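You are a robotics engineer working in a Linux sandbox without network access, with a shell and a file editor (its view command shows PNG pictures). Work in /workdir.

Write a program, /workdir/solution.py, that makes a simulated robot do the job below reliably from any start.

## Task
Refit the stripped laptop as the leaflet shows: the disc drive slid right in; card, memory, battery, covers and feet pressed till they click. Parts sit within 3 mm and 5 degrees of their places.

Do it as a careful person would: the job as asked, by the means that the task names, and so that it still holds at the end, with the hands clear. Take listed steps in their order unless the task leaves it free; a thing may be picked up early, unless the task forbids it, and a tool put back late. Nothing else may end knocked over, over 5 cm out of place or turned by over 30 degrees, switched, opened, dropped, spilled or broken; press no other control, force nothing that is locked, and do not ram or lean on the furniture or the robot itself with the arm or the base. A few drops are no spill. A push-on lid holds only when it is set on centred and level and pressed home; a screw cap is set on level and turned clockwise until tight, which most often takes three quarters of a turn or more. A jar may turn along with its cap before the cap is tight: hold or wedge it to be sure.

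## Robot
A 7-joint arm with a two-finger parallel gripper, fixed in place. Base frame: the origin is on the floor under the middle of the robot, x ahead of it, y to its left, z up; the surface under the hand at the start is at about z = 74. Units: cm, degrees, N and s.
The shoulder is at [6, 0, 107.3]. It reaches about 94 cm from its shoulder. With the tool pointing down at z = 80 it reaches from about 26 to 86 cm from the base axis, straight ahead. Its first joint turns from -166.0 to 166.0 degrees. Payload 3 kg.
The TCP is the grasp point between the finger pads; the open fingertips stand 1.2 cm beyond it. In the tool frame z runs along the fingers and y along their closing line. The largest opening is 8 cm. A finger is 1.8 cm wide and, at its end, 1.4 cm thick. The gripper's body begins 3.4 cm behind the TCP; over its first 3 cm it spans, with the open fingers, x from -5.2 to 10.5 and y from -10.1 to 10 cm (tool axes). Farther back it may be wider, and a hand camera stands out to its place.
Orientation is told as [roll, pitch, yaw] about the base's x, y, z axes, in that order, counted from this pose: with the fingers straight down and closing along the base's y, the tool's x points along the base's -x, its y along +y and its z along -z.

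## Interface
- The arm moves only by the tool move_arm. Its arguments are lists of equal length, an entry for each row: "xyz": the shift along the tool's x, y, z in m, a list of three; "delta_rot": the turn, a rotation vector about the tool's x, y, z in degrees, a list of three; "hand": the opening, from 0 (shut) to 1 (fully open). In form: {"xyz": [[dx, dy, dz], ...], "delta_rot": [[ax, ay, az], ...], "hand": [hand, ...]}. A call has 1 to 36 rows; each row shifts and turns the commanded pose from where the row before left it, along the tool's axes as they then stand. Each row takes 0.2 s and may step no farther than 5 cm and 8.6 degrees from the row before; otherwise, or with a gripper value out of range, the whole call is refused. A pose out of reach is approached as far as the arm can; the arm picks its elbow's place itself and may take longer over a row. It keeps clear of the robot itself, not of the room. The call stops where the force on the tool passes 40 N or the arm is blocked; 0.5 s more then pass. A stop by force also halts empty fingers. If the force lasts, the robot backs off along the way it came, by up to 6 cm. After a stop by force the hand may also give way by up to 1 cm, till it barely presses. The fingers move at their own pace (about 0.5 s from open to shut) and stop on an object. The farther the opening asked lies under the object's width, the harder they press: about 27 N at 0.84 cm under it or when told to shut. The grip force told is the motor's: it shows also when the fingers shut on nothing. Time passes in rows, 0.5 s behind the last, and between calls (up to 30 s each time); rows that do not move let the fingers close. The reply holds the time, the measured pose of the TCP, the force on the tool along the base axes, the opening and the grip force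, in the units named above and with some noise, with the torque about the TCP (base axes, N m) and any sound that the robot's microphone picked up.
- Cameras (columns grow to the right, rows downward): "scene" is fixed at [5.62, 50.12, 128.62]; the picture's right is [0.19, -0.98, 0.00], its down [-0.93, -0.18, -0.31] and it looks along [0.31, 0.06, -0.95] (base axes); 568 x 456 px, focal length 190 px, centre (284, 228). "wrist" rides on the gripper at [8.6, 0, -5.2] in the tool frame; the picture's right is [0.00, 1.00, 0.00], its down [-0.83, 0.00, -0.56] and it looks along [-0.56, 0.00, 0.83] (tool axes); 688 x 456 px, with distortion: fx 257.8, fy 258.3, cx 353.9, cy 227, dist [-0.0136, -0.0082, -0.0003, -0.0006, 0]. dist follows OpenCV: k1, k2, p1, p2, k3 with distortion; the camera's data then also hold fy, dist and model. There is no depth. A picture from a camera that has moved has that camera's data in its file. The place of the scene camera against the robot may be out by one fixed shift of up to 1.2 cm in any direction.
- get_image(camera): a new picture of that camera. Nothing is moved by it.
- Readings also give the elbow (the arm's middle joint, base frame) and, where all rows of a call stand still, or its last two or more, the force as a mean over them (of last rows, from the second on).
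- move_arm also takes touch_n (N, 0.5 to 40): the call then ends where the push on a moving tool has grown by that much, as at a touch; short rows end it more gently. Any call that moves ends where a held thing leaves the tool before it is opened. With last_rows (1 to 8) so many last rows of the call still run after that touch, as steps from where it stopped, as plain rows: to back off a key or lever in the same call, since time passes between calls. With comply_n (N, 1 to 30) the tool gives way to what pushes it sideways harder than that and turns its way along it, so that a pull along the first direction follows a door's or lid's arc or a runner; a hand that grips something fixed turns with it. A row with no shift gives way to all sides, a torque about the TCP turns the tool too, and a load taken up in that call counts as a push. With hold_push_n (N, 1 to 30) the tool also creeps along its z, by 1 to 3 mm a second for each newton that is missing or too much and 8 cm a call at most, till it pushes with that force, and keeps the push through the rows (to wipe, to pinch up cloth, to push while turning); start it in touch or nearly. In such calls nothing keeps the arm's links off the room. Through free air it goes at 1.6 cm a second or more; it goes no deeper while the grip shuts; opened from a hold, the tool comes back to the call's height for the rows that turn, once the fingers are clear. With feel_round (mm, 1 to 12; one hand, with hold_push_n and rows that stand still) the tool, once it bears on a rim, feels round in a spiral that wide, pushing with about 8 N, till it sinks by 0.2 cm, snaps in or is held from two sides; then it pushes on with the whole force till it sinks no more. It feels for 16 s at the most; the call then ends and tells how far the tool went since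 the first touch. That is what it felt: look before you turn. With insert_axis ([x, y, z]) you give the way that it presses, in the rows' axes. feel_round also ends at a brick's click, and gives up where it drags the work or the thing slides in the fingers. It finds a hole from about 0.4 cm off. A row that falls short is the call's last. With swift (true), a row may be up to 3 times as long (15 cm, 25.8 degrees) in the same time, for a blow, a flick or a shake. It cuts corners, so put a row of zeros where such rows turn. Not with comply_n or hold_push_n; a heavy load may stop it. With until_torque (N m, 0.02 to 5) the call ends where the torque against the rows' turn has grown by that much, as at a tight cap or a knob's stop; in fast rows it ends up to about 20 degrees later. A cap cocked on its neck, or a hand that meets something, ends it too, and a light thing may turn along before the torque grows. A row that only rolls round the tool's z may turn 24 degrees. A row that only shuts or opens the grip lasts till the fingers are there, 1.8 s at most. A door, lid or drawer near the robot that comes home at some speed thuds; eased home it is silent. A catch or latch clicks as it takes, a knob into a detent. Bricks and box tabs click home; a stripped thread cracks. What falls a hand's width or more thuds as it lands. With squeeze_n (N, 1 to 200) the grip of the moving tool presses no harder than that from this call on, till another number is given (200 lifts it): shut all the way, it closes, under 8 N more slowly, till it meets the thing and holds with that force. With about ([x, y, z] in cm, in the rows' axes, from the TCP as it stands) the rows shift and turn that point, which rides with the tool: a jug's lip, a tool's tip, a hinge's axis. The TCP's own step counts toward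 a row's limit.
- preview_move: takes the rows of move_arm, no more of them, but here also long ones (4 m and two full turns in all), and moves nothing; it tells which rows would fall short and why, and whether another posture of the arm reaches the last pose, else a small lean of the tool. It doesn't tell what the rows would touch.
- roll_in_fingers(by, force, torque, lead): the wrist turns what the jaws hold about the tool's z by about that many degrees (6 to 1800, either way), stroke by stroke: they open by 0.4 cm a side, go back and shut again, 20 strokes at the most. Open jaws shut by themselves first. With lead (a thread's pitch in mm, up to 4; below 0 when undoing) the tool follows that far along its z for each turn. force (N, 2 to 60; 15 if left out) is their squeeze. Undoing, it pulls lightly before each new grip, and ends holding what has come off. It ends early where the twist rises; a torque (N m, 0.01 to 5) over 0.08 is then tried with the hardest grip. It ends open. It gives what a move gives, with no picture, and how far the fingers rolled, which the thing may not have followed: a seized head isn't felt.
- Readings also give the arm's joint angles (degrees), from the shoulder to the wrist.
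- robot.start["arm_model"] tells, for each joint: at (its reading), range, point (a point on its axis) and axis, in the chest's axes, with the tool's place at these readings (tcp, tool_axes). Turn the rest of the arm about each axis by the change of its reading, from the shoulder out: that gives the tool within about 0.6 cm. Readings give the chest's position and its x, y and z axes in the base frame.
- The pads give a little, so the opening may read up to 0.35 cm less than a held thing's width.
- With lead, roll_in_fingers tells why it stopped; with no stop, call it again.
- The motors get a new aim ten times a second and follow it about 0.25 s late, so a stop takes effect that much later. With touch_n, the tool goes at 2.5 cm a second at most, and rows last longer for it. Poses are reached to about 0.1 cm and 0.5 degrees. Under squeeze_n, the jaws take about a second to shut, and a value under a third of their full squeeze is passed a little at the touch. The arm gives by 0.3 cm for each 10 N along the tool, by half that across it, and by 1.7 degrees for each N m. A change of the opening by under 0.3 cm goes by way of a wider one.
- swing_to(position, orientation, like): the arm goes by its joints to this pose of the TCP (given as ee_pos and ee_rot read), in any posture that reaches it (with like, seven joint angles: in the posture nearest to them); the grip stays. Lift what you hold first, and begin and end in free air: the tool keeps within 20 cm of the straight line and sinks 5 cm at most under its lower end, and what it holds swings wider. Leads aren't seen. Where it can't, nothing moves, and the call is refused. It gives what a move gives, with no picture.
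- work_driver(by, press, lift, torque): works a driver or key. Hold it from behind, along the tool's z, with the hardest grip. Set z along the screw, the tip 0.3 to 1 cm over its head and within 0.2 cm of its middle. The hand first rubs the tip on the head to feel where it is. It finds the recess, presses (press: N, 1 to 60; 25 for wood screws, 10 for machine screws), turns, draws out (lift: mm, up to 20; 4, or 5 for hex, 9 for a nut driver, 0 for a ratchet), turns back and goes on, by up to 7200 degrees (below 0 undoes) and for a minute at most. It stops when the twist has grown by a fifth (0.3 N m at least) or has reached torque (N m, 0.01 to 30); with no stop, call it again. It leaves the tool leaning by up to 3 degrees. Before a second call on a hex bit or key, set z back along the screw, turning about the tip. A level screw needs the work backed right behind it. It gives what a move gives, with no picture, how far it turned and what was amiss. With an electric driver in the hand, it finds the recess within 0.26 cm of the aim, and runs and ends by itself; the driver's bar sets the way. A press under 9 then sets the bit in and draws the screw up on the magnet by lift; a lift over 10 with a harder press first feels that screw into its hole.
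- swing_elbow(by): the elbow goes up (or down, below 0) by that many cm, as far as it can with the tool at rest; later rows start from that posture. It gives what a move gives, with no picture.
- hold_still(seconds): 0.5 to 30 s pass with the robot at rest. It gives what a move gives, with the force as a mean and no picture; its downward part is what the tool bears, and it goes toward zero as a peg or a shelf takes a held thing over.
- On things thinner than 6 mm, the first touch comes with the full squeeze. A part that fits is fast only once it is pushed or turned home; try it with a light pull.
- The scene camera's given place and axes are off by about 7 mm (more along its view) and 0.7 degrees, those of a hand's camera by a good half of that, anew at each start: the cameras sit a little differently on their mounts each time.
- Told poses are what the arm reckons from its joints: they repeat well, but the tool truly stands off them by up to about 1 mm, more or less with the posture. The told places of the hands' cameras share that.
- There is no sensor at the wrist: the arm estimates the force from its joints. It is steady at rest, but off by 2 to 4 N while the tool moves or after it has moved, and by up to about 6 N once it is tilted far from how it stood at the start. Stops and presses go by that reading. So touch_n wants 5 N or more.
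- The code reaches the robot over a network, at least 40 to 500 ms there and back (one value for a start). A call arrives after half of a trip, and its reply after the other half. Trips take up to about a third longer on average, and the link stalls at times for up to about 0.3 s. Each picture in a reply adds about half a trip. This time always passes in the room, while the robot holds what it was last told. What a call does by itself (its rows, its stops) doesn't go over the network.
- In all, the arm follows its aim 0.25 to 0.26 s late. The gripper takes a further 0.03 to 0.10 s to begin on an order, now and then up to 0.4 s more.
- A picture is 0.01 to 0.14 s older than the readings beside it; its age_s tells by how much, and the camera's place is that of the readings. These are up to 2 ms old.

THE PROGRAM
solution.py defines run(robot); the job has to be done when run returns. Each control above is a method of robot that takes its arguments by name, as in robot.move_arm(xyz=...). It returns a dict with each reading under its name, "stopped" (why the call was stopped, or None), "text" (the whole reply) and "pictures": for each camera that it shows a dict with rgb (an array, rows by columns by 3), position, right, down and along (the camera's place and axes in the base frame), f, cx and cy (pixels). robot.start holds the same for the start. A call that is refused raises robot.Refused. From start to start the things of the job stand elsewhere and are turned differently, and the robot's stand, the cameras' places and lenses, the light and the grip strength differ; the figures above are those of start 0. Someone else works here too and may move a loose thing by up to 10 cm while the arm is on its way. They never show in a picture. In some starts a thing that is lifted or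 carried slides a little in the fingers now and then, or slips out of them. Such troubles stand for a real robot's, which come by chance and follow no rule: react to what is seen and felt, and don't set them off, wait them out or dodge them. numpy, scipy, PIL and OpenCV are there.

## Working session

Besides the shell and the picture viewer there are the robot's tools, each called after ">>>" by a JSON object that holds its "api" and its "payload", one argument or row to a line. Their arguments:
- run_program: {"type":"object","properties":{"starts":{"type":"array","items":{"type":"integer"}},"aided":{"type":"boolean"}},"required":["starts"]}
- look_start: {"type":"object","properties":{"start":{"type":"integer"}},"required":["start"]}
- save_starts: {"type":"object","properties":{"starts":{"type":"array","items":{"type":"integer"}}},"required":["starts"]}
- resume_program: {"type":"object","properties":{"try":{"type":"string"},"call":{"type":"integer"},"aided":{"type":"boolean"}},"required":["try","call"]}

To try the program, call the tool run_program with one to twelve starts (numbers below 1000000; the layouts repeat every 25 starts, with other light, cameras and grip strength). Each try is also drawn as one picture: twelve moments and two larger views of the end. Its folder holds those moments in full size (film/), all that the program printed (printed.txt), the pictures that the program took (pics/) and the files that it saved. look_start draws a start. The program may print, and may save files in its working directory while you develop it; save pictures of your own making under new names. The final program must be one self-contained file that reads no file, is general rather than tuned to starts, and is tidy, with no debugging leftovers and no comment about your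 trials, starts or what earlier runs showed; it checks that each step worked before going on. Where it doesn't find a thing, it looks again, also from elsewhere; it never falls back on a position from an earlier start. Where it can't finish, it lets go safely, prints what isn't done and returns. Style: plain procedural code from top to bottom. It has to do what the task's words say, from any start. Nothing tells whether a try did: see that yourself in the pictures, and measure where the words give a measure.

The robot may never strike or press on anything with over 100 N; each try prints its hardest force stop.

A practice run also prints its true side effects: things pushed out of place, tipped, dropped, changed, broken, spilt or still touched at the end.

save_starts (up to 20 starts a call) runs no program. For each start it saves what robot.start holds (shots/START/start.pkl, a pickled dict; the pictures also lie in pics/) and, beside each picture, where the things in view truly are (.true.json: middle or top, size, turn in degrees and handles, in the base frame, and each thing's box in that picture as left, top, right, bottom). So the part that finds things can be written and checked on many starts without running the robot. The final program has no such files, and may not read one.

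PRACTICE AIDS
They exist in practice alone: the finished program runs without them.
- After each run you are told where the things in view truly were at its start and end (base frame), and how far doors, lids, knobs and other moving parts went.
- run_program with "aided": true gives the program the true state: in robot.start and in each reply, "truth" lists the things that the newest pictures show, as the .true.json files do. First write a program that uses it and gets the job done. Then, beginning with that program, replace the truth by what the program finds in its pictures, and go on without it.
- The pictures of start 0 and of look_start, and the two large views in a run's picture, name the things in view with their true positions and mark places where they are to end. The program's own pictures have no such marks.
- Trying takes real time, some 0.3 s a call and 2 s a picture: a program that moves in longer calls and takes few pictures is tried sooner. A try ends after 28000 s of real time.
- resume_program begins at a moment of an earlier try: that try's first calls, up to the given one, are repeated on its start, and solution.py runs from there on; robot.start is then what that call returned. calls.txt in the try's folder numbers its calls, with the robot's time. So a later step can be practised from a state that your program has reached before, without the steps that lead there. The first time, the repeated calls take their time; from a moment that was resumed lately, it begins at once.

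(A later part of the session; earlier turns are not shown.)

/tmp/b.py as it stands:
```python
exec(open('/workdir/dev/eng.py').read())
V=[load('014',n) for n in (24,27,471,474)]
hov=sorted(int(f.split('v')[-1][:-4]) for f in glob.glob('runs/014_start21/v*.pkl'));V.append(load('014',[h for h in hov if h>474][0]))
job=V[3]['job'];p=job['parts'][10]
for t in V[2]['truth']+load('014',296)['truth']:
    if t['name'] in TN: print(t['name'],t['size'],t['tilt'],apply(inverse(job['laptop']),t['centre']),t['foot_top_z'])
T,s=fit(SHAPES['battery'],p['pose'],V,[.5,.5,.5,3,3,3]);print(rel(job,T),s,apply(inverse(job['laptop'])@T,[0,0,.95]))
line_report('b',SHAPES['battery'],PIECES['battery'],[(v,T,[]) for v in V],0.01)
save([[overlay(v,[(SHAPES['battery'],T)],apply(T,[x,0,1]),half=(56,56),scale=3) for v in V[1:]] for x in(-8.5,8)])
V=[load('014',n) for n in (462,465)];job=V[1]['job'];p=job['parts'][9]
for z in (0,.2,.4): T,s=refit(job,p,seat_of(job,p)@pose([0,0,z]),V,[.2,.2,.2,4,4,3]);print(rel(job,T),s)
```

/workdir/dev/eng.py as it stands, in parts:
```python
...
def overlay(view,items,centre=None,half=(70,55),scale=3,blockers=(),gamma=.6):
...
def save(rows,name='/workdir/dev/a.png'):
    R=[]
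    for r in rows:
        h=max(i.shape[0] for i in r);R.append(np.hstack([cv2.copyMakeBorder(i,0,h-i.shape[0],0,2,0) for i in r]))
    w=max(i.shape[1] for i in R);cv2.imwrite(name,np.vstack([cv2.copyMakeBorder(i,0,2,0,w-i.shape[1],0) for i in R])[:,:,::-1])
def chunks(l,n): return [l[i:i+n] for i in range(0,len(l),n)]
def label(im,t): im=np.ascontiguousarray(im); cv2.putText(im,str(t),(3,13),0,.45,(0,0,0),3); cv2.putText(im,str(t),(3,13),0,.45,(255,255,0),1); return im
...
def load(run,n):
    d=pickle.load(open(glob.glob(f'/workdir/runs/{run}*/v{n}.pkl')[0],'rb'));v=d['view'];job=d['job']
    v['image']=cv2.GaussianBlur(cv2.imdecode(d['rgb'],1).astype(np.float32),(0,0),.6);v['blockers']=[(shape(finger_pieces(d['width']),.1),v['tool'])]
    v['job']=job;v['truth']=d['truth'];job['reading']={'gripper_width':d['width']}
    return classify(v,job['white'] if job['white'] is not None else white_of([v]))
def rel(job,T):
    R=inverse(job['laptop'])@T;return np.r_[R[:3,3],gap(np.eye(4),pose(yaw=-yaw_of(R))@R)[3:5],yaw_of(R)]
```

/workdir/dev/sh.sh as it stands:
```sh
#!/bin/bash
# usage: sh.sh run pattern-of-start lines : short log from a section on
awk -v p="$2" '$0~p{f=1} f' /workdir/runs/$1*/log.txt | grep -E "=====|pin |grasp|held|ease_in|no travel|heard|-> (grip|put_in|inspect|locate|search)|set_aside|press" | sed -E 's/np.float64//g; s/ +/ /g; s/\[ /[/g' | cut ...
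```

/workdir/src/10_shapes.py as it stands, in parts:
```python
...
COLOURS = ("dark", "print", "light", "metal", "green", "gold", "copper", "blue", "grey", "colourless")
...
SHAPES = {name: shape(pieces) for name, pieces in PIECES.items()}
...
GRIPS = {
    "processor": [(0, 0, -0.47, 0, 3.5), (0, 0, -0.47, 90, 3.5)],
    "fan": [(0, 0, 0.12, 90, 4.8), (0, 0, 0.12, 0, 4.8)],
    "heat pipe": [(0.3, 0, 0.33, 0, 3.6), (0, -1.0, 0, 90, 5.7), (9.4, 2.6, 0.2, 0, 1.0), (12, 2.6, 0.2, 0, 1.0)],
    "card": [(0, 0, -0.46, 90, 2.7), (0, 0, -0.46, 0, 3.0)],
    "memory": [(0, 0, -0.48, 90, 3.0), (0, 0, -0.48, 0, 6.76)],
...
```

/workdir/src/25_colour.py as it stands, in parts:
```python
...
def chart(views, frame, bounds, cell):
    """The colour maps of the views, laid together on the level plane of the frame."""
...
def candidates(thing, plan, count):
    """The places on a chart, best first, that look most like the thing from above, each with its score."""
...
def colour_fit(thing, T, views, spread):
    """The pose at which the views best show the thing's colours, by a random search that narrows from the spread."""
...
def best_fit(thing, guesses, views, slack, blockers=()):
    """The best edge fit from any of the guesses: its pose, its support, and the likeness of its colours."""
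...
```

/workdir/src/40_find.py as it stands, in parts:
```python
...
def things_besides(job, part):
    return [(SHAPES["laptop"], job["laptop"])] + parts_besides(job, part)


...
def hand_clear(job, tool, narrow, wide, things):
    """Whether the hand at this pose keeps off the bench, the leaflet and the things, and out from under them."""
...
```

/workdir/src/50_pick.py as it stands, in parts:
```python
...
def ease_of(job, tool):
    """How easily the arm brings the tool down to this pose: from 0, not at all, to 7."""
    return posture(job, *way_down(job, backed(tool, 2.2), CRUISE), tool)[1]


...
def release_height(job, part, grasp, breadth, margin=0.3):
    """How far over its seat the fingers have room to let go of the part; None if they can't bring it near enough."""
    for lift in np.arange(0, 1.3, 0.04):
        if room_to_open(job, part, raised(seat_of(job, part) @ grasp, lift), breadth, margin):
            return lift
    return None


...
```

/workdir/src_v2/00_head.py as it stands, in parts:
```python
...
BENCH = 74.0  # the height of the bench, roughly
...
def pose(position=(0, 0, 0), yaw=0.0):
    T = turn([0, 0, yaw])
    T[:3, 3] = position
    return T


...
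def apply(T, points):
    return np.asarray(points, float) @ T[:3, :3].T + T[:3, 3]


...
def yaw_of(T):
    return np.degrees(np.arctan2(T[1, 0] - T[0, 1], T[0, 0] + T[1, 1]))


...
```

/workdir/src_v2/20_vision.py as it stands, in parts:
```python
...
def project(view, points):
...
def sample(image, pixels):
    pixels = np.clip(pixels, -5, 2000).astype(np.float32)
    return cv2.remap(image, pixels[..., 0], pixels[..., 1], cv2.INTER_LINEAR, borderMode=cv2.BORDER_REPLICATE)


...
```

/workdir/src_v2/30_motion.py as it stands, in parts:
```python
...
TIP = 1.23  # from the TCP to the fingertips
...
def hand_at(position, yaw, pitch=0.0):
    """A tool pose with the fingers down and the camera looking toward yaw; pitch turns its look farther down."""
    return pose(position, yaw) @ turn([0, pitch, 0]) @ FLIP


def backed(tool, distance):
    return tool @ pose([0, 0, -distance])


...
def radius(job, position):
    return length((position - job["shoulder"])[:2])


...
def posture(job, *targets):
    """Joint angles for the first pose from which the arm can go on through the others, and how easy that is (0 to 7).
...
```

>>> {"api": "run_program", "payload": {
  "starts": [111,112,113,114,115,118,120,121,122,123,124,106],
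  "aided": true
}}

```text
start 111: the program ran to its end; ended at 937 s after 656 calls; force stops 0; side effects: none; picture: runs/031_start111/film.png
truly, at the start (base frame, cm): laptop processor middle [33.6, -19.8, 75.1], turned -86.0 degrees; heat pipe middle [58.8, 35.3, 75.9], turned -90.0 degrees; laptop fan middle [31.3, -27.5, 75.8], turned -90.0 degrees; small solid-state disk middle [40.7, -34.2, 75.7], turned 0.0 degrees; slim disc drive middle [33.8, 33.5, 76.2], turned -95.0 degrees; wireless card middle [31.5, -33.6, 75.1], turned -91.0 degrees; laptop memory stick middle [41.9, -19.9, 75.4], turned -87.0 degrees; laptop memory stick middle [39.4, -26.6, 75.4], turned -88.0 degrees; long battery pack middle [38.2, 49.6, 75.2], turned 153.0 degrees; vented bay cover middle [49.7, 32.2, 75.8], turned -90.0 degrees; plain bay cover middle [56.5, -26.2, 75.8], turned -90.0 degrees; push-in foot middle [47.9, -27.7, 75.1], turned -163.0 degrees; push-in foot middle [67.0, -19.2, 74.8], turned -141.0 degrees; stripped laptop middle [43.5, 4.0, 75.6], turned -90.0 degrees
truly, at the end (base frame, cm): slim disc drive middle [39.8, 14.7, 76.1], turned -90.0 degrees; long battery pack middle [52.4, 4.1, 76.4], turned -90.0 degrees; vented bay cover middle [44.5, -2.4, 77.5], turned -90.0 degrees; plain bay cover middle [36.3, -2.4, 77.5], turned -90.0 degrees; push-in foot middle [52.2, 17.6, 77.5], turned -90.0 degrees; push-in foot middle [52.0, -9.4, 77.5], turned -89.0 degrees; stripped laptop middle [43.3, 4.2, 75.6], turned -90.0 degrees; leaflet middle [80.7, -4.1, 87.3], turned -93.0 degrees
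fitted 13 clicks 8 calls 656 t 936.7 real 950 L [43.34  4.2  74.07] -90.18

start 112: the program ran to its end; ended at 889 s after 681 calls; force stops 0; side effects: none; picture: runs/031_start112/film.png
truly, at the start (base frame, cm): laptop processor middle [46.9, 18.6, 75.5], turned -45.0 degrees; heat pipe middle [27.2, 77.1, 75.9], turned -45.0 degrees; laptop fan middle [52.2, 13.3, 75.8], turned -45.0 degrees; small solid-state disk middle [63.6, 15.2, 75.7], turned 45.0 degrees; slim disc drive middle [13.7, 59.1, 76.2], turned -45.0 degrees; wireless card middle [58.8, 9.1, 75.1], turned -43.0 degrees; laptop memory stick middle [52.5, 23.8, 75.4], turned -33.0 degrees; laptop memory stick middle [60.7, 22.4, 75.3], turned -53.0 degrees; long battery pack middle [2.7, 81.5, 74.9], turned 37.0 degrees; vented bay cover middle [23.7, 68.8, 75.8], turned -47.0 degrees; plain bay cover middle [69.1, 32.0, 75.8], turned -45.0 degrees; push-in foot middle [50.0, 54.7, 74.8], turned 10.0 degrees; push-in foot middle [52.0, 5.5, 74.8], turned 86.0 degrees
truly, at the end (base frame, cm): slim disc drive middle [28.5, 49.1, 76.1], turned -45.0 degrees; long battery pack middle [44.8, 50.6, 76.4], turned -45.0 degrees; vented bay cover middle [43.9, 40.4, 77.5], turned -45.0 degrees; plain bay cover middle [38.1, 34.6, 77.5], turned -45.0 degrees; push-in foot middle [54.2, 40.8, 77.5], turned -45.0 degrees; stripped laptop middle [38.4, 44.2, 75.6], turned -45.0 degrees; leaflet middle [66.8, 62.5, 87.3], turned -54.0 degrees
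12 foot 597 OK grip slid#617[0.45, -0.43, -0.25] snap put_
fitted 13 clicks 8 calls 681 t 889.2 real 983 L [38.37 44.24 73.97] -45.22

start 113: the program ran to its end; ended at 900 s after 684 calls; force stops 0; side effects: none; picture: runs/031_start113/film.png
truly, at the start (base frame, cm): laptop processor middle [47.4, 10.8, 75.5], turned -35.0 degrees; heat pipe middle [27.2, 70.0, 75.9], turned -45.0 degrees; laptop fan middle [52.1, 6.5, 75.8], turned -42.0 degrees; small solid-state disk middle [63.6, 8.1, 75.7], turned 45.0 degrees; slim disc drive middle [13.7, 52.0, 76.2], turned -45.0 degrees; wireless card middle [56.0, 2.6, 74.5], turned -49.0 degrees; laptop memory stick middle [56.2, 19.7, 75.3], turned -58.0 degrees; laptop memory stick middle [59.3, 14.2, 75.4], turned -46.0 degrees; long battery pack middle [8.6, 66.2, 75.2], turned 43.0 degrees; vented bay cover middle [23.8, 61.8, 75.8], turned -45.0 degrees; plain bay cover middle [69.1, 25.0, 75.8], turned -45.0 degrees; push-in foot middle [39.9, 58.2, 74.8], turned 149.0 degrees; push-in foot middle [70.3, 13.8, 75.1], turned 80.0 degrees; stripped laptop middle [38.5, 37.1, 75.6], turned -45.0 degrees
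truly, at the end (base frame, cm): slim disc drive middle [28.5, 42.1, 76.1], turned -45.0 degrees; long battery pack middle [44.9, 43.5, 76.4], turned -45.0 degrees; vented bay cover middle [43.9, 33.3, 77.5], turned -45.0 degrees; plain bay cover middle [38.1, 27.5, 77.5], turned -45.0 degrees; push-in foot middle [54.2, 33.7, 77.5], turned 135.0 degrees; push-in foot middle [35.2, 52.9, 77.5], turned 135.0 degrees; stripped laptop middle [38.4, 37.1, 75.6], turned -45.0 degrees; leaflet middle [57.0, 63.3, 87.3], turned -47.0 degrees
3 card 164 OK grip:False grip put_ insp:0.05,0.01,0.14,0.61,-0.67,-0.33 snap pres
fitted 13 clicks 8 calls 684 t 899.4 real 931 L [38.48 37.05 74.07] -45.37

start 114: the program ran to its end; ended at 1097 s after 740 calls; force stops 8, the hardest at 40 N; side effects: none; picture: runs/031_start114/film.png
truly, at the start (base frame, cm): laptop processor middle [13.6, -30.2, 75.2], turned -142.0 degrees; heat pipe middle [73.6, -9.5, 75.9], turned -135.0 degrees; laptop fan middle [9.8, -34.5, 75.8], turned -135.0 degrees; small solid-state disk middle [11.7, -45.9, 75.7], turned -45.0 degrees; slim disc drive middle [52.2, 6.6, 76.2], turned 117.0 degrees; wireless card middle [4.6, -39.1, 75.5], turned -136.0 degrees; laptop memory stick middle [21.3, -34.7, 75.4], turned -141.0 degrees; laptop memory stick middle [16.2, -40.0, 75.4], turned -123.0 degrees; long battery pack middle [71.1, 20.8, 74.9], turned -29.0 degrees; vented bay cover middle [65.0, -5.3, 75.8], turned -135.0 degrees; plain bay cover middle [28.5, -51.4, 75.8], turned -135.0 degrees; push-in foot middle [47.8, -36.5, 74.8], turned -96.0 degrees; push-in foot middle [0.0, -42.1, 74.8], turned 147.0 degrees; stripped laptop middle [40.7, -20.9, 75.6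], turned -135.0 degrees; leaflet middle [66.8, -42.3, 87.3], turned -130.0 degrees
truly, at the end (base frame, cm): slim disc drive middle [45.7, -10.7, 76.1], turned -135.0 degrees; long battery pack middle [47.2, -27.2, 76.3], turned -135.0 degrees; vented bay cover middle [36.9, -26.1, 77.5], turned -135.0 degrees; plain bay cover middle [31.1, -20.3, 77.5], turned -135.0 degrees; push-in foot middle [37.3, -36.4, 77.5], turned -135.0 degrees; push-in foot middle [56.5, -17.4, 77.5], turned -135.0 degrees; stripped laptop middle [40.7, -20.6, 75.6], turned -135.0 degrees; leaflet middle [66.8, -42.3, 87.3], turned -130.0 degrees
4 memory 198 OK grip put_ insp:-0,-0,0.13,-0.03,0.05,0.19 FORCE#247 snap pres
7 drive 336 OK FORCE#351 FORCE#352 FORCE#353 FORCE#354 FORCE#355 FORCE#356 line FORCE#374 line line star push
10 battery 523 OK grip:False grip put_ grip put_ insp:-0.01,0.09,0.52,0.08,-0.31,-0.15 snap pres
fitted 13 clicks 8 calls 740 t 1096.5 real 1046 L [ 40.71 -20.56  74.05] -135.62

start 115: the program ran to its end; ended at 991 s after 746 calls; force stops 1, the hardest at 40 N; side effects: none; picture: runs/031_start115/film.png
truly, at the start (base frame, cm): laptop processor middle [11.5, -40.2, 75.5], turned -136.0 degrees; heat pipe middle [70.0, -20.1, 75.9], turned -135.0 degrees; laptop fan middle [6.2, -45.1, 75.8], turned -135.0 degrees; small solid-state disk middle [8.1, -56.5, 75.7], turned -45.0 degrees; slim disc drive middle [52.0, -6.6, 76.2], turned -135.0 degrees; wireless card middle [1.7, -50.7, 75.5], turned -131.0 degrees; laptop memory stick middle [17.1, -45.2, 75.4], turned -132.0 degrees; laptop memory stick middle [13.6, -51.1, 75.4], turned -135.0 degrees; long battery pack middle [70.5, 8.8, 74.9], turned 138.0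 degrees; vented bay cover middle [61.4, -15.9, 75.8], turned -135.0 degrees; plain bay cover middle [24.5, -61.0, 75.8], turned -135.0 degrees; push-in foot middle [37.8, -52.4, 74.8], turned 34.0 degrees; push-in foot middle [18.7, -28.5, 74.8], turned -174.0 degrees; stripped laptop middle [37.1, -31.5, 75.6], turned -135.0 degrees
truly, at the end (base frame, cm): slim disc drive middle [42.2, -21.2, 76.1], turned -135.0 degrees; long battery pack middle [43.6, -37.7, 76.4], turned -135.0 degrees; vented bay cover middle [33.4, -36.7, 77.5], turned -136.0 degrees; plain bay cover middle [27.6, -30.8, 77.5], turned -136.0 degrees; push-in foot middle [33.8, -46.9, 77.5], turned 44.0 degrees; push-in foot middle [53.0, -28.0, 77.5], turned -135.0 degrees; stripped laptop middle [37.2, -31.2, 75.6], turned -135.0 degrees; leaflet middle [61.4, -56.7, 87.3], turned -133.0 degrees
7 drive 371 OK FORCE#389 line star push
10 battery 519 OK grip slid#543[-0.04, 0.27, 0.02] put_ grip put_ insp:-0.02,0.05,0.6,0,-0.6,0.01 snap pres
11 foot 609 OK grip:False sear grip put_ insp:-0.08,-0.01,-0.04,2.4,4,1.1 snap pres
fitted 13 clicks 8 calls 746 t 991.1 real 1013 L [ 37.24 -31.14  74.  ] -135.45

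start 118: the program ran to its end; ended at 943 s after 721 calls; force stops 0; side effects: none; picture: runs/031_start118/film.png
truly, at the start (base frame, cm): laptop processor middle [39.8, 18.3, 75.5], turned -38.0 degrees; heat pipe middle [20.1, 77.1, 75.9], turned -45.0 degrees; laptop fan middle [45.1, 13.3, 75.8], turned -45.0 degrees; small solid-state disk middle [56.3, 15.5, 75.7], turned 44.0 degrees; slim disc drive middle [3.0, 56.5, 76.2], turned -62.0 degrees; wireless card middle [48.7, 9.7, 74.5], turned -48.0 degrees; laptop memory stick middle [46.5, 25.2, 75.4], turned -45.0 degrees; laptop memory stick middle [51.3, 21.4, 75.4], turned -39.0 degrees; long battery pack middle [-4.8, 77.3, 75.1], turned -164.0 degrees; vented bay cover middle [15.3, 67.8, 75.8], turned -47.0 degrees; plain bay cover middle [62.0, 32.0, 75.8], turned -45.0 degrees; push-in foot middle [69.6, 45.9, 74.8], turned 145.0 degrees; push-in foot middle [49.6, 57.4, 74.8], turned -92.0 degrees; stripped laptop middle [31.5, 44.2, 75.6], turned -45.0 degrees
truly, at the end (base frame, cm): slim disc drive middle [21.4, 49.1, 76.1], turned -45.0 degrees; long battery pack middle [37.8, 50.5, 76.3], turned -45.0 degrees; vented bay cover middle [36.8, 40.3, 77.5], turned -45.0 degrees; plain bay cover middle [31.0, 34.6, 77.5], turned -45.0 degrees; push-in foot middle [47.1, 40.7, 77.5], turned -45.0 degrees; push-in foot middle [28.1, 60.0, 77.5], turned -46.0 degrees; stripped laptop middle [31.3, 44.2, 75.6], turned -45.0 degrees; leaflet middle [57.1, 72.4, 87.3], turned -43.0 degrees
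1 fan 75 OK grip slid#100[0.01, -0.03, -4.06] put_ insp:-0,-0.06,-0.04,-1.9,-0.28,-0.47
3 card 151 OK grip:False grip:False sear grip:False grip put_ insp:-0.03,-0.01,0.17,-0.15,0.14,0.94 snap pres
fitted 13 clicks 8 calls 721 t 943.2 real 1005 L [31.42 44.21 73.99] -45.18

start 120: the program ran to its end; ended at 36 s after 19 calls; force stops 0; side effects: none; picture: runs/031_start120/film.png
truly, at the start (base frame, cm): laptop processor middle [51.1, 22.6, 75.5], turned -39.0 degrees; heat pipe middle [30.7, 80.6, 75.9], turned -45.0 degrees; laptop fan middle [55.7, 16.8, 75.8], turned -45.0 degrees; small solid-state disk middle [66.7, 19.1, 75.7], turned 48.0 degrees; slim disc drive middle [15.0, 58.4, 76.2], turned 38.0 degrees; wireless card middle [61.6, 11.4, 75.5], turned -42.0 degrees; laptop memory stick middle [57.7, 28.9, 75.4], turned -42.0 degrees; laptop memory stick middle [65.7, 27.7, 75.0], turned -49.0 degrees; long battery pack middle [9.4, 73.3, 75.2], turned 45.0 degrees; vented bay cover middle [26.5, 72.1, 75.8], turned -45.0 degrees; plain bay cover middle [72.6, 35.6, 75.8], turned -45.0 degrees; push-in foot middle [54.2, 63.1, 74.8], turned -95.0 degrees; stripped laptop middle [42.1, 47.7, 75.6], turned -45.0 degrees
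truly, at the end (base frame, cm): laptop fan middle [55.7, 16.8, 75.8], turned -45.0 degrees; small solid-state disk middle [66.7, 19.1, 75.7], turned 48.0 degrees; slim disc drive middle [15.0, 58.4, 76.2], turned 38.0 degrees; wireless card middle [61.6, 11.4, 75.5], turned -42.0 degrees; laptop memory stick middle [65.7, 27.7, 75.0], turned -49.0 degrees; long battery pack middle [9.4, 73.3, 75.2], turned 45.0 degrees; vented bay cover middle [26.5, 72.1, 75.8], turned -45.0 degrees; plain bay cover middle [72.6, 35.6, 75.8], turned -45.0 degrees; push-in foot middle [68.2, 10.6, 74.8], turned -22.0 degrees
NO LAPTOP

start 121: the program ran to its end; ended at 989 s after 692 calls; force stops 0; side effects: none; picture: runs/031_start121/film.png
truly, at the start (base frame, cm): laptop processor middle [31.2, -14.4, 75.5], turned -89.0 degrees; heat pipe middle [58.7, 40.3, 75.9], turned -90.0 degrees; laptop fan middle [31.3, -22.5, 75.8], turned -90.0 degrees; small solid-state disk middle [40.7, -29.2, 75.7], turned 0.0 degrees; slim disc drive middle [36.5, 37.1, 76.2], turned -90.0 degrees; wireless card middle [31.3, -30.0, 75.5], turned -90.0 degrees; laptop memory stick middle [40.1, -14.6, 75.4], turned -84.0 degrees; laptop memory stick middle [40.6, -21.9, 75.4], turned -99.0 degrees; long battery pack middle [36.1, 58.1, 75.1], turned -157.0 degrees; vented bay cover middle [49.7, 37.2, 75.8], turned -90.0 degrees; plain bay cover middle [56.6, -21.5, 75.8], turned -92.0 degrees; push-in foot middle [33.0, -36.9, 74.8], turned -137.0 degrees; push-in foot middle [47.8, -18.9, 75.1], turned 180.0 degrees; stripped laptop middle [43.5, 9.0, 75.6], turned -90.0 degrees
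truly, at the end (base frame, cm): slim disc drive middle [39.9, 19.7, 76.1], turned -90.0 degrees; long battery pack middle [52.5, 9.1, 76.4], turned -90.0 degrees; vented bay cover middle [44.6, 2.5, 77.5], turned -90.0 degrees; plain bay cover middle [36.4, 2.6, 77.5], turned -90.0 degrees; push-in foot middle [52.2, -4.4, 77.5], turned -89.0 degrees; push-in foot middle [52.3, 22.6, 77.5], turned -90.0 degrees; stripped laptop middle [43.4, 9.1, 75.6], turned -90.0 degrees; leaflet middle [79.9, 13.6, 87.3], turned -90.0 degrees
9 plain cover 467 OK grip slid#490[0.11, 0.52, 0.2] snap put_
10 battery 500 OK grip put_ grip SLIP#559 put_:False sear grip put_ insp:0.02,-0.03,0.66,-0.66,-1.5,0.04 snap pres
fitted 13 clicks 8 calls 692 t 988.6 real 1028 L [43.42  9.11 74.02] -90.00

start 122: the program ran to its end; ended at 791 s after 421 calls; force stops 0; side effects: none; picture: runs/031_start122/film.png
truly, at the start (base frame, cm): laptop processor middle [42.8, 22.6, 75.5], turned -45.0 degrees; heat pipe middle [23.7, 80.6, 75.9], turned -45.0 degrees; laptop fan middle [48.6, 16.8, 75.8], turned -45.0 degrees; small solid-state disk middle [60.0, 18.7, 75.7], turned 45.0 degrees; slim disc drive middle [10.2, 62.6, 76.2], turned -45.0 degrees; wireless card middle [55.1, 12.8, 75.1], turned -40.0 degrees; laptop memory stick middle [48.3, 27.0, 75.4], turned -40.0 degrees; laptop memory stick middle [55.2, 24.6, 75.4], turned -70.0 degrees; long battery pack middle [-2.8, 77.7, 75.2], turned 15.0 degrees; vented bay cover middle [19.7, 72.9, 75.8], turned -48.0 degrees; plain bay cover middle [65.5, 35.6, 75.8], turned -45.0 degrees; push-in foot middle [47.3, 63.0, 74.8], turned -58.0 degrees; push-in foot middle [72.1, 25.1, 75.1], turned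 23.0 degrees
truly, at the end (base frame, cm): heat pipe middle [40.4, 44.9, 76.3], turned -45.0 degrees; laptop fan middle [43.1, 40.1, 76.2], turned -45.0 degrees; small solid-state disk middle [58.0, 21.5, 75.4], turned 32.0 degrees; slim disc drive middle [10.2, 62.6, 76.2], turned -45.0 degrees; wireless card middle [39.1, 43.2, 76.4], turned -44.0 degrees; laptop memory stick middle [33.6, 39.3, 76.4], turned -45.0 degrees; laptop memory stick middle [30.3, 42.5, 76.4], turned -45.0 degrees; long battery pack middle [-2.8, 77.7, 75.2], turned 15.0 degrees; vented bay cover middle [19.7, 72.9, 75.8], turned -48.0 degrees; plain bay cover middle [65.5, 35.6, 75.8], turned -45.0 degrees; push-in foot middle [47.3, 63.0, 74.8], turned -58.0 degrees; push-in foot middle [72.1, 25.1, 75.1], turned 23.0 degrees; stripped laptop middle [34.9, 47.9, 75.6], turned -45.0 degrees; leaflet middle [62.8, 72.0, 87.3], turned -50.0 degrees
0 processor 41 OK grip slid#63[-0.04, 0.26, 0.45] put_ insp:-0,0.02,0.04,1.4,-0.19,-0.31
1 fan 79 OK grip slid#103[-0.1, 0.38, -0.75] put_ insp:-0.02,-0.1,-0.08,-2.5,0.08,-0.27
6 disk 304 FAILED grip SLIP#324 put_:False sear grip:False grip:False grip:False grip:False grip:False grip:False grip:False
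fitted 6 clicks 3 calls 421 t 789.8 real 917 L [34.89 47.92 74.05] -45.03

start 123: the program ran to its end; ended at 838 s after 634 calls; force stops 0; side effects: none; picture: runs/031_start123/film.png
truly, at the start (base frame, cm): laptop processor middle [46.9, 18.6, 75.5], turned -45.0 degrees; heat pipe middle [27.2, 77.1, 75.9], turned -45.0 degrees; laptop fan middle [52.2, 13.3, 75.8], turned -45.0 degrees; small solid-state disk middle [63.6, 15.2, 75.7], turned 45.0 degrees; slim disc drive middle [13.7, 59.1, 76.2], turned -45.0 degrees; wireless card middle [57.2, 7.3, 75.5], turned -44.0 degrees; laptop memory stick middle [52.4, 24.5, 75.4], turned -47.0 degrees; laptop memory stick middle [58.8, 21.1, 75.4], turned -63.0 degrees; long battery pack middle [-0.4, 78.0, 75.3], turned 144.0 degrees; vented bay cover middle [23.0, 68.5, 75.8], turned -45.0 degrees; plain bay cover middle [69.1, 32.0, 75.8], turned -45.0 degrees; push-in foot middle [51.5, 57.0, 74.8], turned 90.0 degrees; push-in foot middle [78.5, 21.8, 74.8], turned -39.0 degrees; stripped laptop middle [38.5, 44.2, 75.6], turned -45.0 degrees
truly, at the end (base frame, cm): slim disc drive middle [28.4, 49.3, 76.1], turned -45.0 degrees; long battery pack middle [44.8, 50.8, 76.4], turned -45.0 degrees; vented bay cover middle [43.8, 40.5, 77.5], turned -45.0 degrees; plain bay cover middle [38.0, 34.7, 77.5], turned -45.0 degrees; push-in foot middle [54.1, 41.0, 77.5], turned 135.0 degrees; push-in foot middle [35.1, 60.1, 77.5], turned 135.0 degrees; stripped laptop middle [38.3, 44.4, 75.6], turned -45.0 degrees; leaflet middle [57.0, 75.3, 87.3], turned -44.0 degrees
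fitted 13 clicks 8 calls 634 t 838.0 real 998 L [38.33 44.34 74.04] -45.24

start 124: the program ran to its end; ended at 396 s after 163 calls; force stops 0; side effects: none; picture: runs/031_start124/film.png
truly, at the start (base frame, cm): laptop processor middle [39.5, 26.2, 75.5], turned -46.0 degrees; heat pipe middle [20.1, 84.2, 75.9], turned -45.0 degrees; laptop fan middle [45.0, 21.0, 75.8], turned -43.0 degrees; small solid-state disk middle [56.5, 22.3, 75.7], turned 45.0 degrees; slim disc drive middle [6.6, 61.3, 76.2], turned 135.0 degrees; wireless card middle [50.5, 15.5, 75.5], turned -37.0 degrees; laptop memory stick middle [45.7, 31.3, 75.4], turned -37.0 degrees; laptop memory stick middle [53.2, 30.2, 75.3], turned -37.0 degrees; long battery pack middle [-5.5, 76.9, 75.2], turned -177.0 degrees; vented bay cover middle [15.9, 75.6, 75.8], turned -45.0 degrees; plain bay cover middle [62.0, 39.1, 75.8], turned -45.0 degrees; push-in foot middle [55.7, 50.3, 74.8], turned -95.0 degrees; push-in foot middle [65.3, 47.9, 74.8], turned -29.0 degrees; stripped laptop middle [31.5, 51.3, 75.6], turned -45.0 degrees
truly, at the end (base frame, cm): laptop processor middle [32.9, 51.6, 76.1], turned -45.0 degrees; heat pipe middle [20.1, 84.2, 75.9], turned -45.0 degrees; laptop fan middle [39.7, 43.4, 76.2], turned -44.0 degrees; small solid-state disk middle [56.5, 22.3, 75.7], turned 45.0 degrees; slim disc drive middle [6.6, 61.3, 76.2], turned 135.0 degrees; wireless card middle [50.5, 15.5, 75.5], turned -37.0 degrees; laptop memory stick middle [45.7, 31.3, 75.4], turned -37.0 degrees; laptop memory stick middle [53.2, 30.2, 75.3], turned -37.0 degrees; long battery pack middle [-5.5, 76.9, 75.2], turned -177.0 degrees; vented bay cover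 middle [15.9, 75.6, 75.8], turned -45.0 degrees; plain bay cover middle [62.0, 39.1, 75.8], turned -45.0 degrees; push-in foot middle [55.7, 50.3, 74.8], turned -95.0 degrees; push-in foot middle [65.3, 47.9, 74.8], turned -29.0 degrees; stripped laptop middle [31.5, 51.3, 75.6], turned -45.0 degrees; leaflet middle [52.6, 75.7, 87.3], turned -50.0 degrees
2 heat pipe 110 FAILED grip:False
fitted 2 clicks 0 calls 163 t 395.8 real 835 L [31.5  51.28 74.06] -44.79

start 106: the program ran to its end; ended at 920 s after 696 calls; force stops 8, the hardest at 40 N; side effects: none; picture: runs/031_start106/film.png
truly, at the start (base frame, cm): laptop processor middle [43.6, 14.9, 75.5], turned -52.0 degrees; heat pipe middle [23.7, 73.6, 75.9], turned -45.0 degrees; laptop fan middle [48.6, 9.8, 75.8], turned -45.0 degrees; small solid-state disk middle [60.0, 11.7, 75.7], turned 45.0 degrees; slim disc drive middle [9.3, 51.9, 76.2], turned 144.0 degrees; wireless card middle [54.4, 5.0, 75.5], turned -52.0 degrees; laptop memory stick middle [49.9, 21.5, 75.4], turned -50.0 degrees; laptop memory stick middle [56.2, 19.9, 75.3], turned -32.0 degrees; long battery pack middle [-6.6, 72.2, 74.9], turned 54.0 degrees; vented bay cover middle [19.4, 65.0, 75.8], turned -45.0 degrees; plain bay cover middle [65.5, 28.5, 75.8], turned -45.0 degrees; push-in foot middle [67.9, 15.0, 75.1], turned 106.0 degrees; push-in foot middle [66.3, 6.8, 74.8], turned -67.0 degrees; stripped laptop middle [35.0, 40.7, 75.6], turned -45.0 degrees
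truly, at the end (base frame, cm): slim disc drive middle [24.8, 45.8, 76.1], turned -45.0 degrees; long battery pack middle [41.2, 47.3, 76.4], turned -45.0 degrees; vented bay cover middle [40.2, 37.0, 77.5], turned -45.0 degrees; plain bay cover middle [34.4, 31.2, 77.5], turned -45.0 degrees; push-in foot middle [31.5, 56.6, 77.5], turned -46.0 degrees; push-in foot middle [50.5, 37.4, 77.5], turned -45.0 degrees; stripped laptop middle [34.7, 40.8, 75.6], turned -45.0 degrees; leaflet middle [54.0, 69.4, 87.3], turned -37.0 degrees
1 fan 71 OK grip slid#95[-0.08, 0.43, 1.09] put_ insp:-0.02,-0.08,-0.08,-2.1,-0.16,-0.3
7 drive 319 OK FORCE#337 FORCE#338 FORCE#339 FORCE#340 FORCE#341 line FORCE#365 FORCE#366 FORCE#367 line line star push
fitted 13 clicks 8 calls 696 t 920.4 real 1009 L [34.79 40.76 74.04] -45.28
```

```bash
cd /workdir && cut -c1-150 runs/031_start120/log.txt | head -12; cat > /tmp/a.py <<'E'
exec(open('/workdir/dev/eng.py').read())
import re
run='031_start120'
ns=sorted(int(re.findall(r'v(\d+)',f)[-1]) for f in glob.glob(f'/workdir/runs/{run}/v*.pkl'))
a=[]
laptop, level, bounds = SHAPES["laptop"], pose([0, 0, BENCH + 3.2]), (-60, 105, -100, 100)
for n in ns:
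    views=[load(run,n)]
    s,rough = candidates(laptop, chart(views, level, bounds, 0.7), 1)[0]
    rough = colour_fit(laptop, rough, views, [0.7, 0.7, 0.1, 0.1, 0.1, 3])
    found, support, colours = best_fit(laptop, [rough], views, [0.8, 0.8, 0.8, 0.5, 0.5, 2])
    print(n,'%.2f'%s,found[:3,3],'%.1f %.2f %.2f'%(yaw_of(found),support,colours))
    a.append(label(overlay(views[0],[(laptop,found)],scale=.7,gamma=1),n))
save(chunks(a[:2],2))
E
python3 /tmp/a.py; dev/sh.sh 031_start122 "===== 6" 26;  dev/sh.sh 031_start124 "===== 2" 14
```

```text
find_laptop
  REFUSED swing_to it found no way there; nothing moved
  no travel [-27.83  21.33  18.    -0.    12.   147.78] None [83.4, -10.9, -3.2, 154.2, -1.2, 48.8, 0.8]
-> find_laptop False
2 0.47 [41.82 43.37 74.11] -24.1 0.26 0.47
4 0.45 [41.04 42.96 74.04] -20.3 0.23 0.49
6 0.43 [50.61 29.23 73.68] -39.8 0.20 0.41
9 0.35 [21.16 53.82 74.13] 63.8 0.15 0.41
12 0.39 [57.13 28.66 73.93] -21.9 0.22 0.45
18 0.10 [61.38 -7.21 73.92] 154.7 0.06 0.18
===== 6 disk call 304
 pin disk ([38.46 -2.81 1.26 0.16 -0.58 90.24],0.84) (v309,v312)
-> locate True
grasp ((0, (0.0)), '[38.47 -2.82 2.54 0.16 -0.58 90.24]', 7.2, 'lift', (1.12))
 ease_in [38.47 -2.82 2.55 0.16 -0.58 90.11] ((0.8),) left 0.01
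-> grip True
held [0.02 -0.01 -1.27 -0.31 0.13 0. ] yaw 0.1 s 0.66 at [38.47 -2.83 3.3 0.08 -0.58 90.05] v322 True
 #324 sw t594 [24.62 -2.8 6.18 0.2 -0.6 46.83] F [0.8 -1.3 0.1] w 0.0 the held thing left the tool; the commanded pose is now the 
 no travel [11.58 -6.99 3.33 0.31 -0.13 -0.09] the held thing left the tool; the commanded pose is now the measured one [33.2, 24.
-> put_in False
 pin disk ([35.24 -2.24 0.99 -11.34 -2.75 76.78],0.79) (v329,v332)
 -> search True
 pin disk ([35.23 -2.3 1.02 -11.16 -2.8 76.82],0.82) (v336,v339)
-> locate True
grasp ((0, (0.25)), '[34.92 -2.3 2.52 -11.16 -2.8 76.82]', 7.2, 'lift', (0.88))
 ease_in [34.88 -2.31 2.51 -11.17 -2.81 76.83] ((0.675),) left 1.02
-> grip False
 pin disk ([35.23 -2.31 1.02 -11.12 -2.72 76.83],0.82) (v348,v351)
-> locate True
grasp ((0, (0.5)), '[34.88 -2.32 2.76 -11.12 -2.72 76.83]', 7.2, 'lift', (0.64))
 ease_in [34.82 -2.32 2.77 -11.13 -2.75 76.85] ((0.55),) left 0.73
-> grip False
 pin disk ([35.22 -2.29 1. -11.08 -2.67 76.87],0.80) (v360,v363)
-> locate True
grasp ((0, (0.25)), '[34.92 -2.29 2.5 -11.08 -2.67 76.87]', 7.2, 'lift', (0.88))
 ease_in [34.91 -2.31 2.51 -11.08 -2.73 76.86] ((0.675),) left 1.03
===== 2 heat pipe call 110
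 pin heat pipe ([-36.48 14.71 1.35 -0.46 -0.65 -0.75],0.76) (v114,v117)
-> locate True
grasp ((1, (0.5)), '[-36.53 12.83 3.37 0.73 46.54 -90.46]', 7.5, 'lift', (1.04))
 no travel [-36.57 11.09 5.02 0.73 46.54 -90.46] None [78.1, 52.2, 2.2, 68.5, -8.3, 66.3, -37.2]
-> grip False
 pin heat pipe ([-36.4 14.69 1.38 0.74 0.17 -0.19],0.73) (v121,v124)
-> locate True
grasp None
 pin heat pipe ([-36.37 14.65 1.41 0.29 0.38 0.11],0.73) (v127,v130)
-> locate True
grasp None
 pin heat pipe ([-36.38 14.69 1.41 0.09 0.21 -0.11],0.73) (v133,v136)
-> locate True
```

View /workdir/dev/a.png

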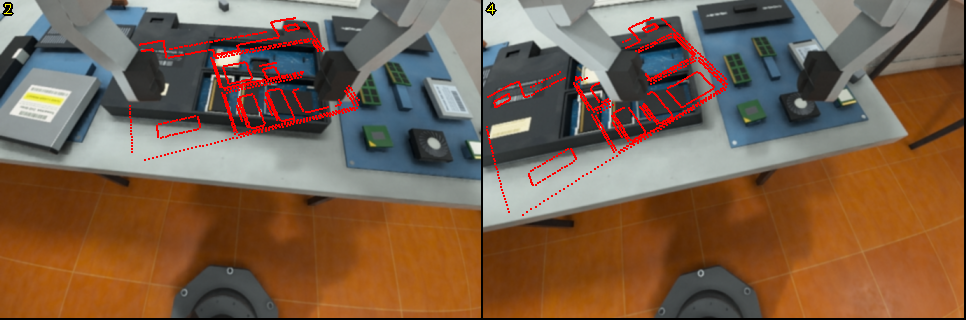

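```bash
cd /workdir && cat > /tmp/a.py <<'E'
exec(open('/workdir/dev/eng.py').read())
a=[]
for run,ns,i in (('031_start122',(336,339),6),('030_start117',(67,70),0),('031_start118',(155,158),3)):
    for n in ns:
        try: v=load(run,n)
        except Exception: print(run,sorted(int(os.path.basename(f)[1:-4]) for f in glob.glob(f'runs/{run}/v1[5-9]?.pkl')));continue
        p=v['job']['parts'][i];a.append(label(overlay(v,[],p['pose'][:3,3],half=(190,130),scale=1,gamma=.8),n))
save(chunks(a,2))
job=pickle.load(open(glob.glob('runs/031_start124/job2_*')[0],'rb'));part=job['parts'][2];part['pose']=job['laptop']@pose([-36.4,14.7,1.38],-.3)
print(job['shoulder'],job['limits'])
for r in glob.glob('runs/03[01]*/job0_*'):
    j=pickle.load(open(r,'rb'));print(r[14:17],j['shoulder'].round(1),'%.1f'%radius(j,j['parts'][2]['pose'][:3,3]),end='; ')
print()
for x,y,tip,yaw,b in GRIPS['heat pipe']:
    for flip in (0,180):
        o=[]
        for pitch in (-60,-47,-30,0,20,30,38,47,55,62):
            g=pose([x,y,0],yaw+flip)@backed(hand_at([0,0,tip+.9*abs(np.sin(np.radians(pitch)))],0,pitch),TIP);t=part['pose']@g
            o.append('%d:%.1f/%.1f'%(pitch,posture(job,t)[1],ease_of(job,t)))
        print(x,yaw+flip,*o)
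E
python3 /tmp/a.py
```

```text
[  6.     0.01 107.32] [[-164.  -99. -164.    6. -164.  -33. -209.]
 [ 164.   99.  164.  174.  164.  179.  119.]]
102 [  6.   -0.  107.3] 69.4; 121 [  6.   -0.  107.3] 69.1; 110 [  6.    0.  107.3] 80.9; 113 [  6.    0.  107.3] 75.2; 123 [  6.    0.  107.3] 82.1; 101 [  6.   -0.  107.3] 71.0; 112 [  6.    0.  107.3] 82.1; 111 [  6.    0.  107.3] 66.0; 106 [  6.    0.  107.3] 78.0; 118 [  6.    0.  107.3] 80.8; 105 [  6.   -0.  107.3] 71.1; 114 [  6.    0.  107.3] 71.0; 108 [  6.    0.  107.3] 78.0; 122 [  6.   -0.  107.3] 85.0; 124 [  6.    0.  107.3] 88.1; 115 [  6.    0.  107.3] 69.1; 107 [  6.    0.  107.3] 84.9; 117 [  6.    0.  107.3] 72.5; 109 [  6.    0.  107.3] 80.2; 
0.3 0 -60:0.0/0.0 -47:0.0/0.0 -30:0.0/0.0 0:0.0/0.0 20:0.0/0.0 30:0.0/0.0 38:0.0/0.0 47:0.0/0.0 55:0.0/0.0 62:0.0/0.0
0.3 180 -60:0.0/0.0 -47:0.0/0.0 -30:0.0/0.0 0:0.0/0.0 20:0.0/0.0 30:0.0/0.0 38:0.0/0.0 47:0.0/0.0 55:0.0/0.0 62:0.0/0.0
0 90 -60:6.0/4.9 -47:7.0/7.0 -30:0.0/0.0 0:0.0/0.0 20:0.0/0.0 30:0.0/0.0 38:0.0/0.0 47:0.0/0.0 55:0.0/0.0 62:0.0/0.0
0 270 -60:0.0/0.0 -47:0.0/0.0 -30:0.0/0.0 0:0.0/0.0 20:0.0/0.0 30:0.0/0.0 38:6.0/6.0 47:7.0/7.0 55:7.0/7.0 62:7.0/7.0
9.4 0 -60:0.0/0.0 -47:0.0/0.0 -30:0.0/0.0 0:0.0/0.0 20:0.0/0.0 30:0.0/0.0 38:5.7/5.7 47:6.6/6.6 55:6.8/6.8 62:6.7/6.7
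9.4 180 -60:6.8/6.8 -47:6.6/6.6 -30:0.0/0.0 0:0.0/0.0 20:0.0/0.0 30:0.0/0.0 38:0.0/0.0 47:0.0/0.0 55:0.0/0.0 62:0.0/0.0
12 0 -60:0.0/0.0 -47:0.0/0.0 -30:0.0/0.0 0:0.0/0.0 20:2.6/2.6 30:6.6/6.6 38:7.0/7.0 47:7.0/7.0 55:7.0/7.0 62:7.0/7.0
12 180 -60:7.0/7.0 -47:7.0/7.0 -30:6.6/6.6 0:0.0/0.0 20:0.0/0.0 30:0.0/0.0 38:0.0/0.0 47:0.0/0.0 55:0.0/0.0 62:0.0/0.0
```

View /workdir/dev/a.png

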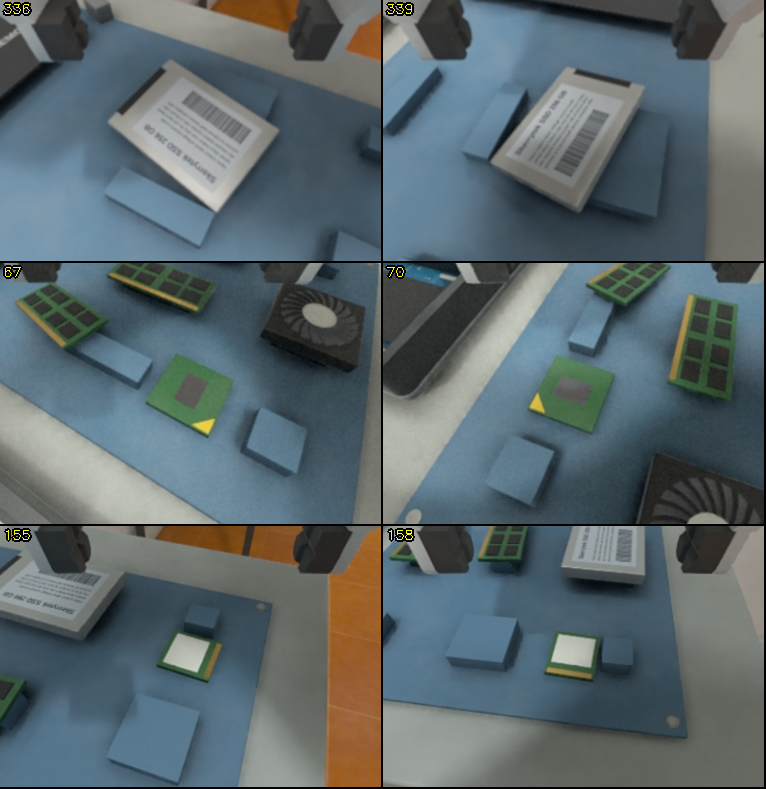

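```bash
cd /workdir && cat > /tmp/a.py <<'E'
exec(open('/workdir/dev/eng.py').read())
def stand_edges(job, views, point):
    x, y = np.meshgrid(np.arange(-12, 12, 0.1), np.arange(-12, 12, 0.1))
    points = apply(pose([*point[:2], job["laptop"][2, 3] + 1.3], yaw_of(job["laptop"])), np.stack([x, y, 0 * x], -1))
    steps = []
    for view in views:
        logs = np.log(sample(view["image"], project(view, points)) + 4)
        blue = cv2.erode(sample(view["colours"][..., COLOURS.index("blue")].copy(), project(view, points)), np.ones((5, 5))) > 120
        slopes = zip(np.gradient(logs[..., 2]), ((9, 2), (2, 9)))
        steps.append([cv2.dilate(np.abs(cv2.blur(slope * blue, size)), np.ones((3, 3))) for slope, size in slopes])
    return points[np.min(steps, axis=0).max(0) > 0.016]
a=[]
for run,ns,i in (('031_start122',(336,339),6),('030_start117',(67,70),0),('031_start118',(155,158),3),('031_start113',(168,171),3),('030_start110',(202,205),3),('030_start108',(200,203),4)):
    have=sorted(int(os.path.basename(f)[1:-4]) for f in glob.glob(f'runs/{run}/v*.pkl'))
    if ns[0] not in have or ns[1] not in have:
        n0=int(glob.glob(f'runs/{run}/job{i}_*')[0][:-4].split('_')[-1]);ns=[n for n in have if n>n0][:2]
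    vs=[load(run,n) for n in ns];job=vs[0]['job'];p=job['parts'][i]
    E=stand_edges(job,vs,p['pose'][:3,3]);print(len(E),end=' ')
    a.append(label(overlay(vs[0],[(dict(points=E[::3],solids=[]),np.eye(4))],p['pose'][:3,3],half=(190,130),scale=1,gamma=.8),run))
save(chunks(a,3))
job=pickle.load(open(glob.glob('runs/031_start124/job2_*')[0],'rb'));part=job['parts'][2];part['pose']=job['laptop']@pose([-36.4,14.7,1.38],-.3)
print([(p['name'],rel(job,p['pose']).round(1)) for p in job['parts'][7:] if p['pose'] is not None and p['name']!='plain cover'],rel(job,job['leaflet']))
names={id(s):n for n,s in SHAPES.items()}
for (x,y,tip,yaw,b),flip,pitch in ((GRIPS['heat pipe'][1],180,38),(GRIPS['heat pipe'][1],180,47),(GRIPS['heat pipe'][2],0,47),(GRIPS['heat pipe'][3],0,30),(GRIPS['heat pipe'][3],180,-30)):
    g=pose([x,y,0],yaw+flip)@backed(hand_at([0,0,tip+.9*abs(np.sin(np.radians(pitch)))],0,pitch),TIP);t=part['pose']@g
    print(x,pitch,hand_clear(job,t,b,b+1,[]),hand_clear(dict(job,leaflet=None),t,b,b+1,[]),[names[id(th[0])] for th in things_besides(job,part) if not hand_clear(dict(job,leaflet=None),t,b,b+1,[th])],release_height(job,part,g,b))
E
python3 /tmp/a.py
```

```text
7760 7041 3923 3833 3726 8592 [('drive', array([-24.8, -10.4,   1.4,  -0.3,  -0.4, 179.8])), ('vented cover', array([-28.2,   6.4,   1.3,   0.2,   0.2,   0. ])), ('battery', array([ -44.4,   -7.9,    0.3,    0.1,   -0. , -132.3])), ('foot', array([  26.3,   21.6,   -0. ,   -0.3,    0.2, -161.9])), ('foot', array([ 17.8,  16.4,   0.1,  -0.5,   0.1, 130.8]))] [-3.23 23.43  0.05 62.96 -0.05 -4.85]
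0 38 True True [] None
0 47 True True ['vented cover'] None
9.4 47 False True [] None
12 30 False True [] None
12 -30 False True [] None
```

View /workdir/dev/a.png

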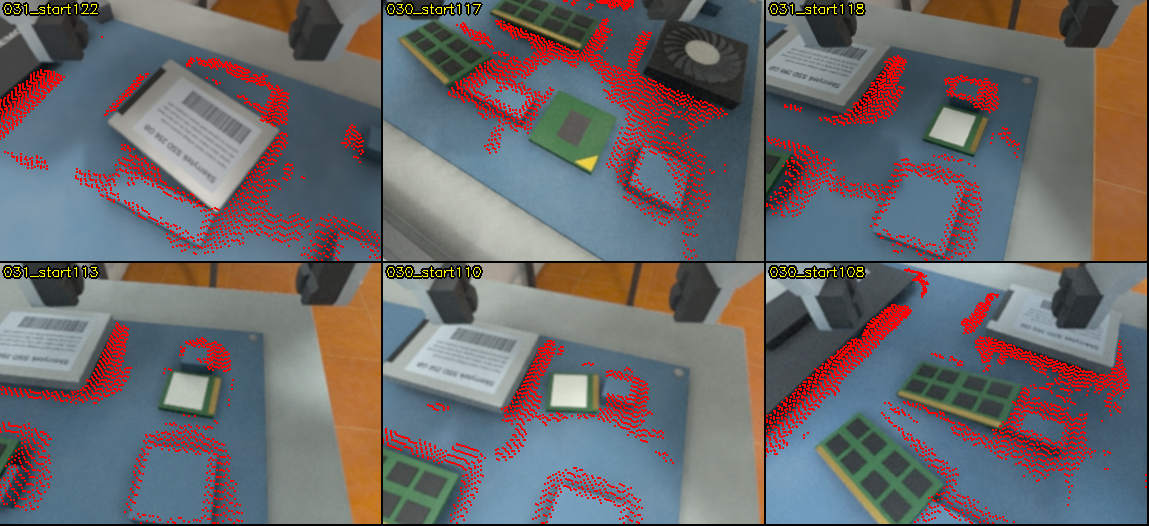

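```bash
cd /workdir && python3 - <<'E'
s=open('/tmp/a.py').read()
a=s.index('    steps = []');b=s.index('a=[]')
s=s[:a]+'''    steps = []
    for view in views:
        light = np.log(sample(view["image"], project(view, points))[..., 2] + 4)
        blue = cv2.erode(sample(view["colours"][..., COLOURS.index("blue")].copy(), project(view, points)), np.ones((7, 7))) > 120
        for slope, along in zip(np.gradient(light), ((9, 1), (1, 9))):
            slope = np.abs(cv2.blur(slope, along))
            sharp = (slope - 1.5 * cv2.morphologyEx(slope, cv2.MORPH_OPEN, np.ones(along))) * blue
            steps.append(cv2.dilate(sharp * (slope == cv2.dilate(slope, np.ones(along)[:3, :3])), np.ones((3, 3))))
    return points[np.minimum(steps[:2], steps[2:]).max(0) > 0.012]
'''+s[b:s.index("job=pickle.load(open(glob.glob('runs/031_start124")]
open('/tmp/b.py','w').write(s.replace('E[::3]','E[::2]'))
E
python3 /tmp/b.py
```

```text
1209 1412 842 980 821 1784 
```

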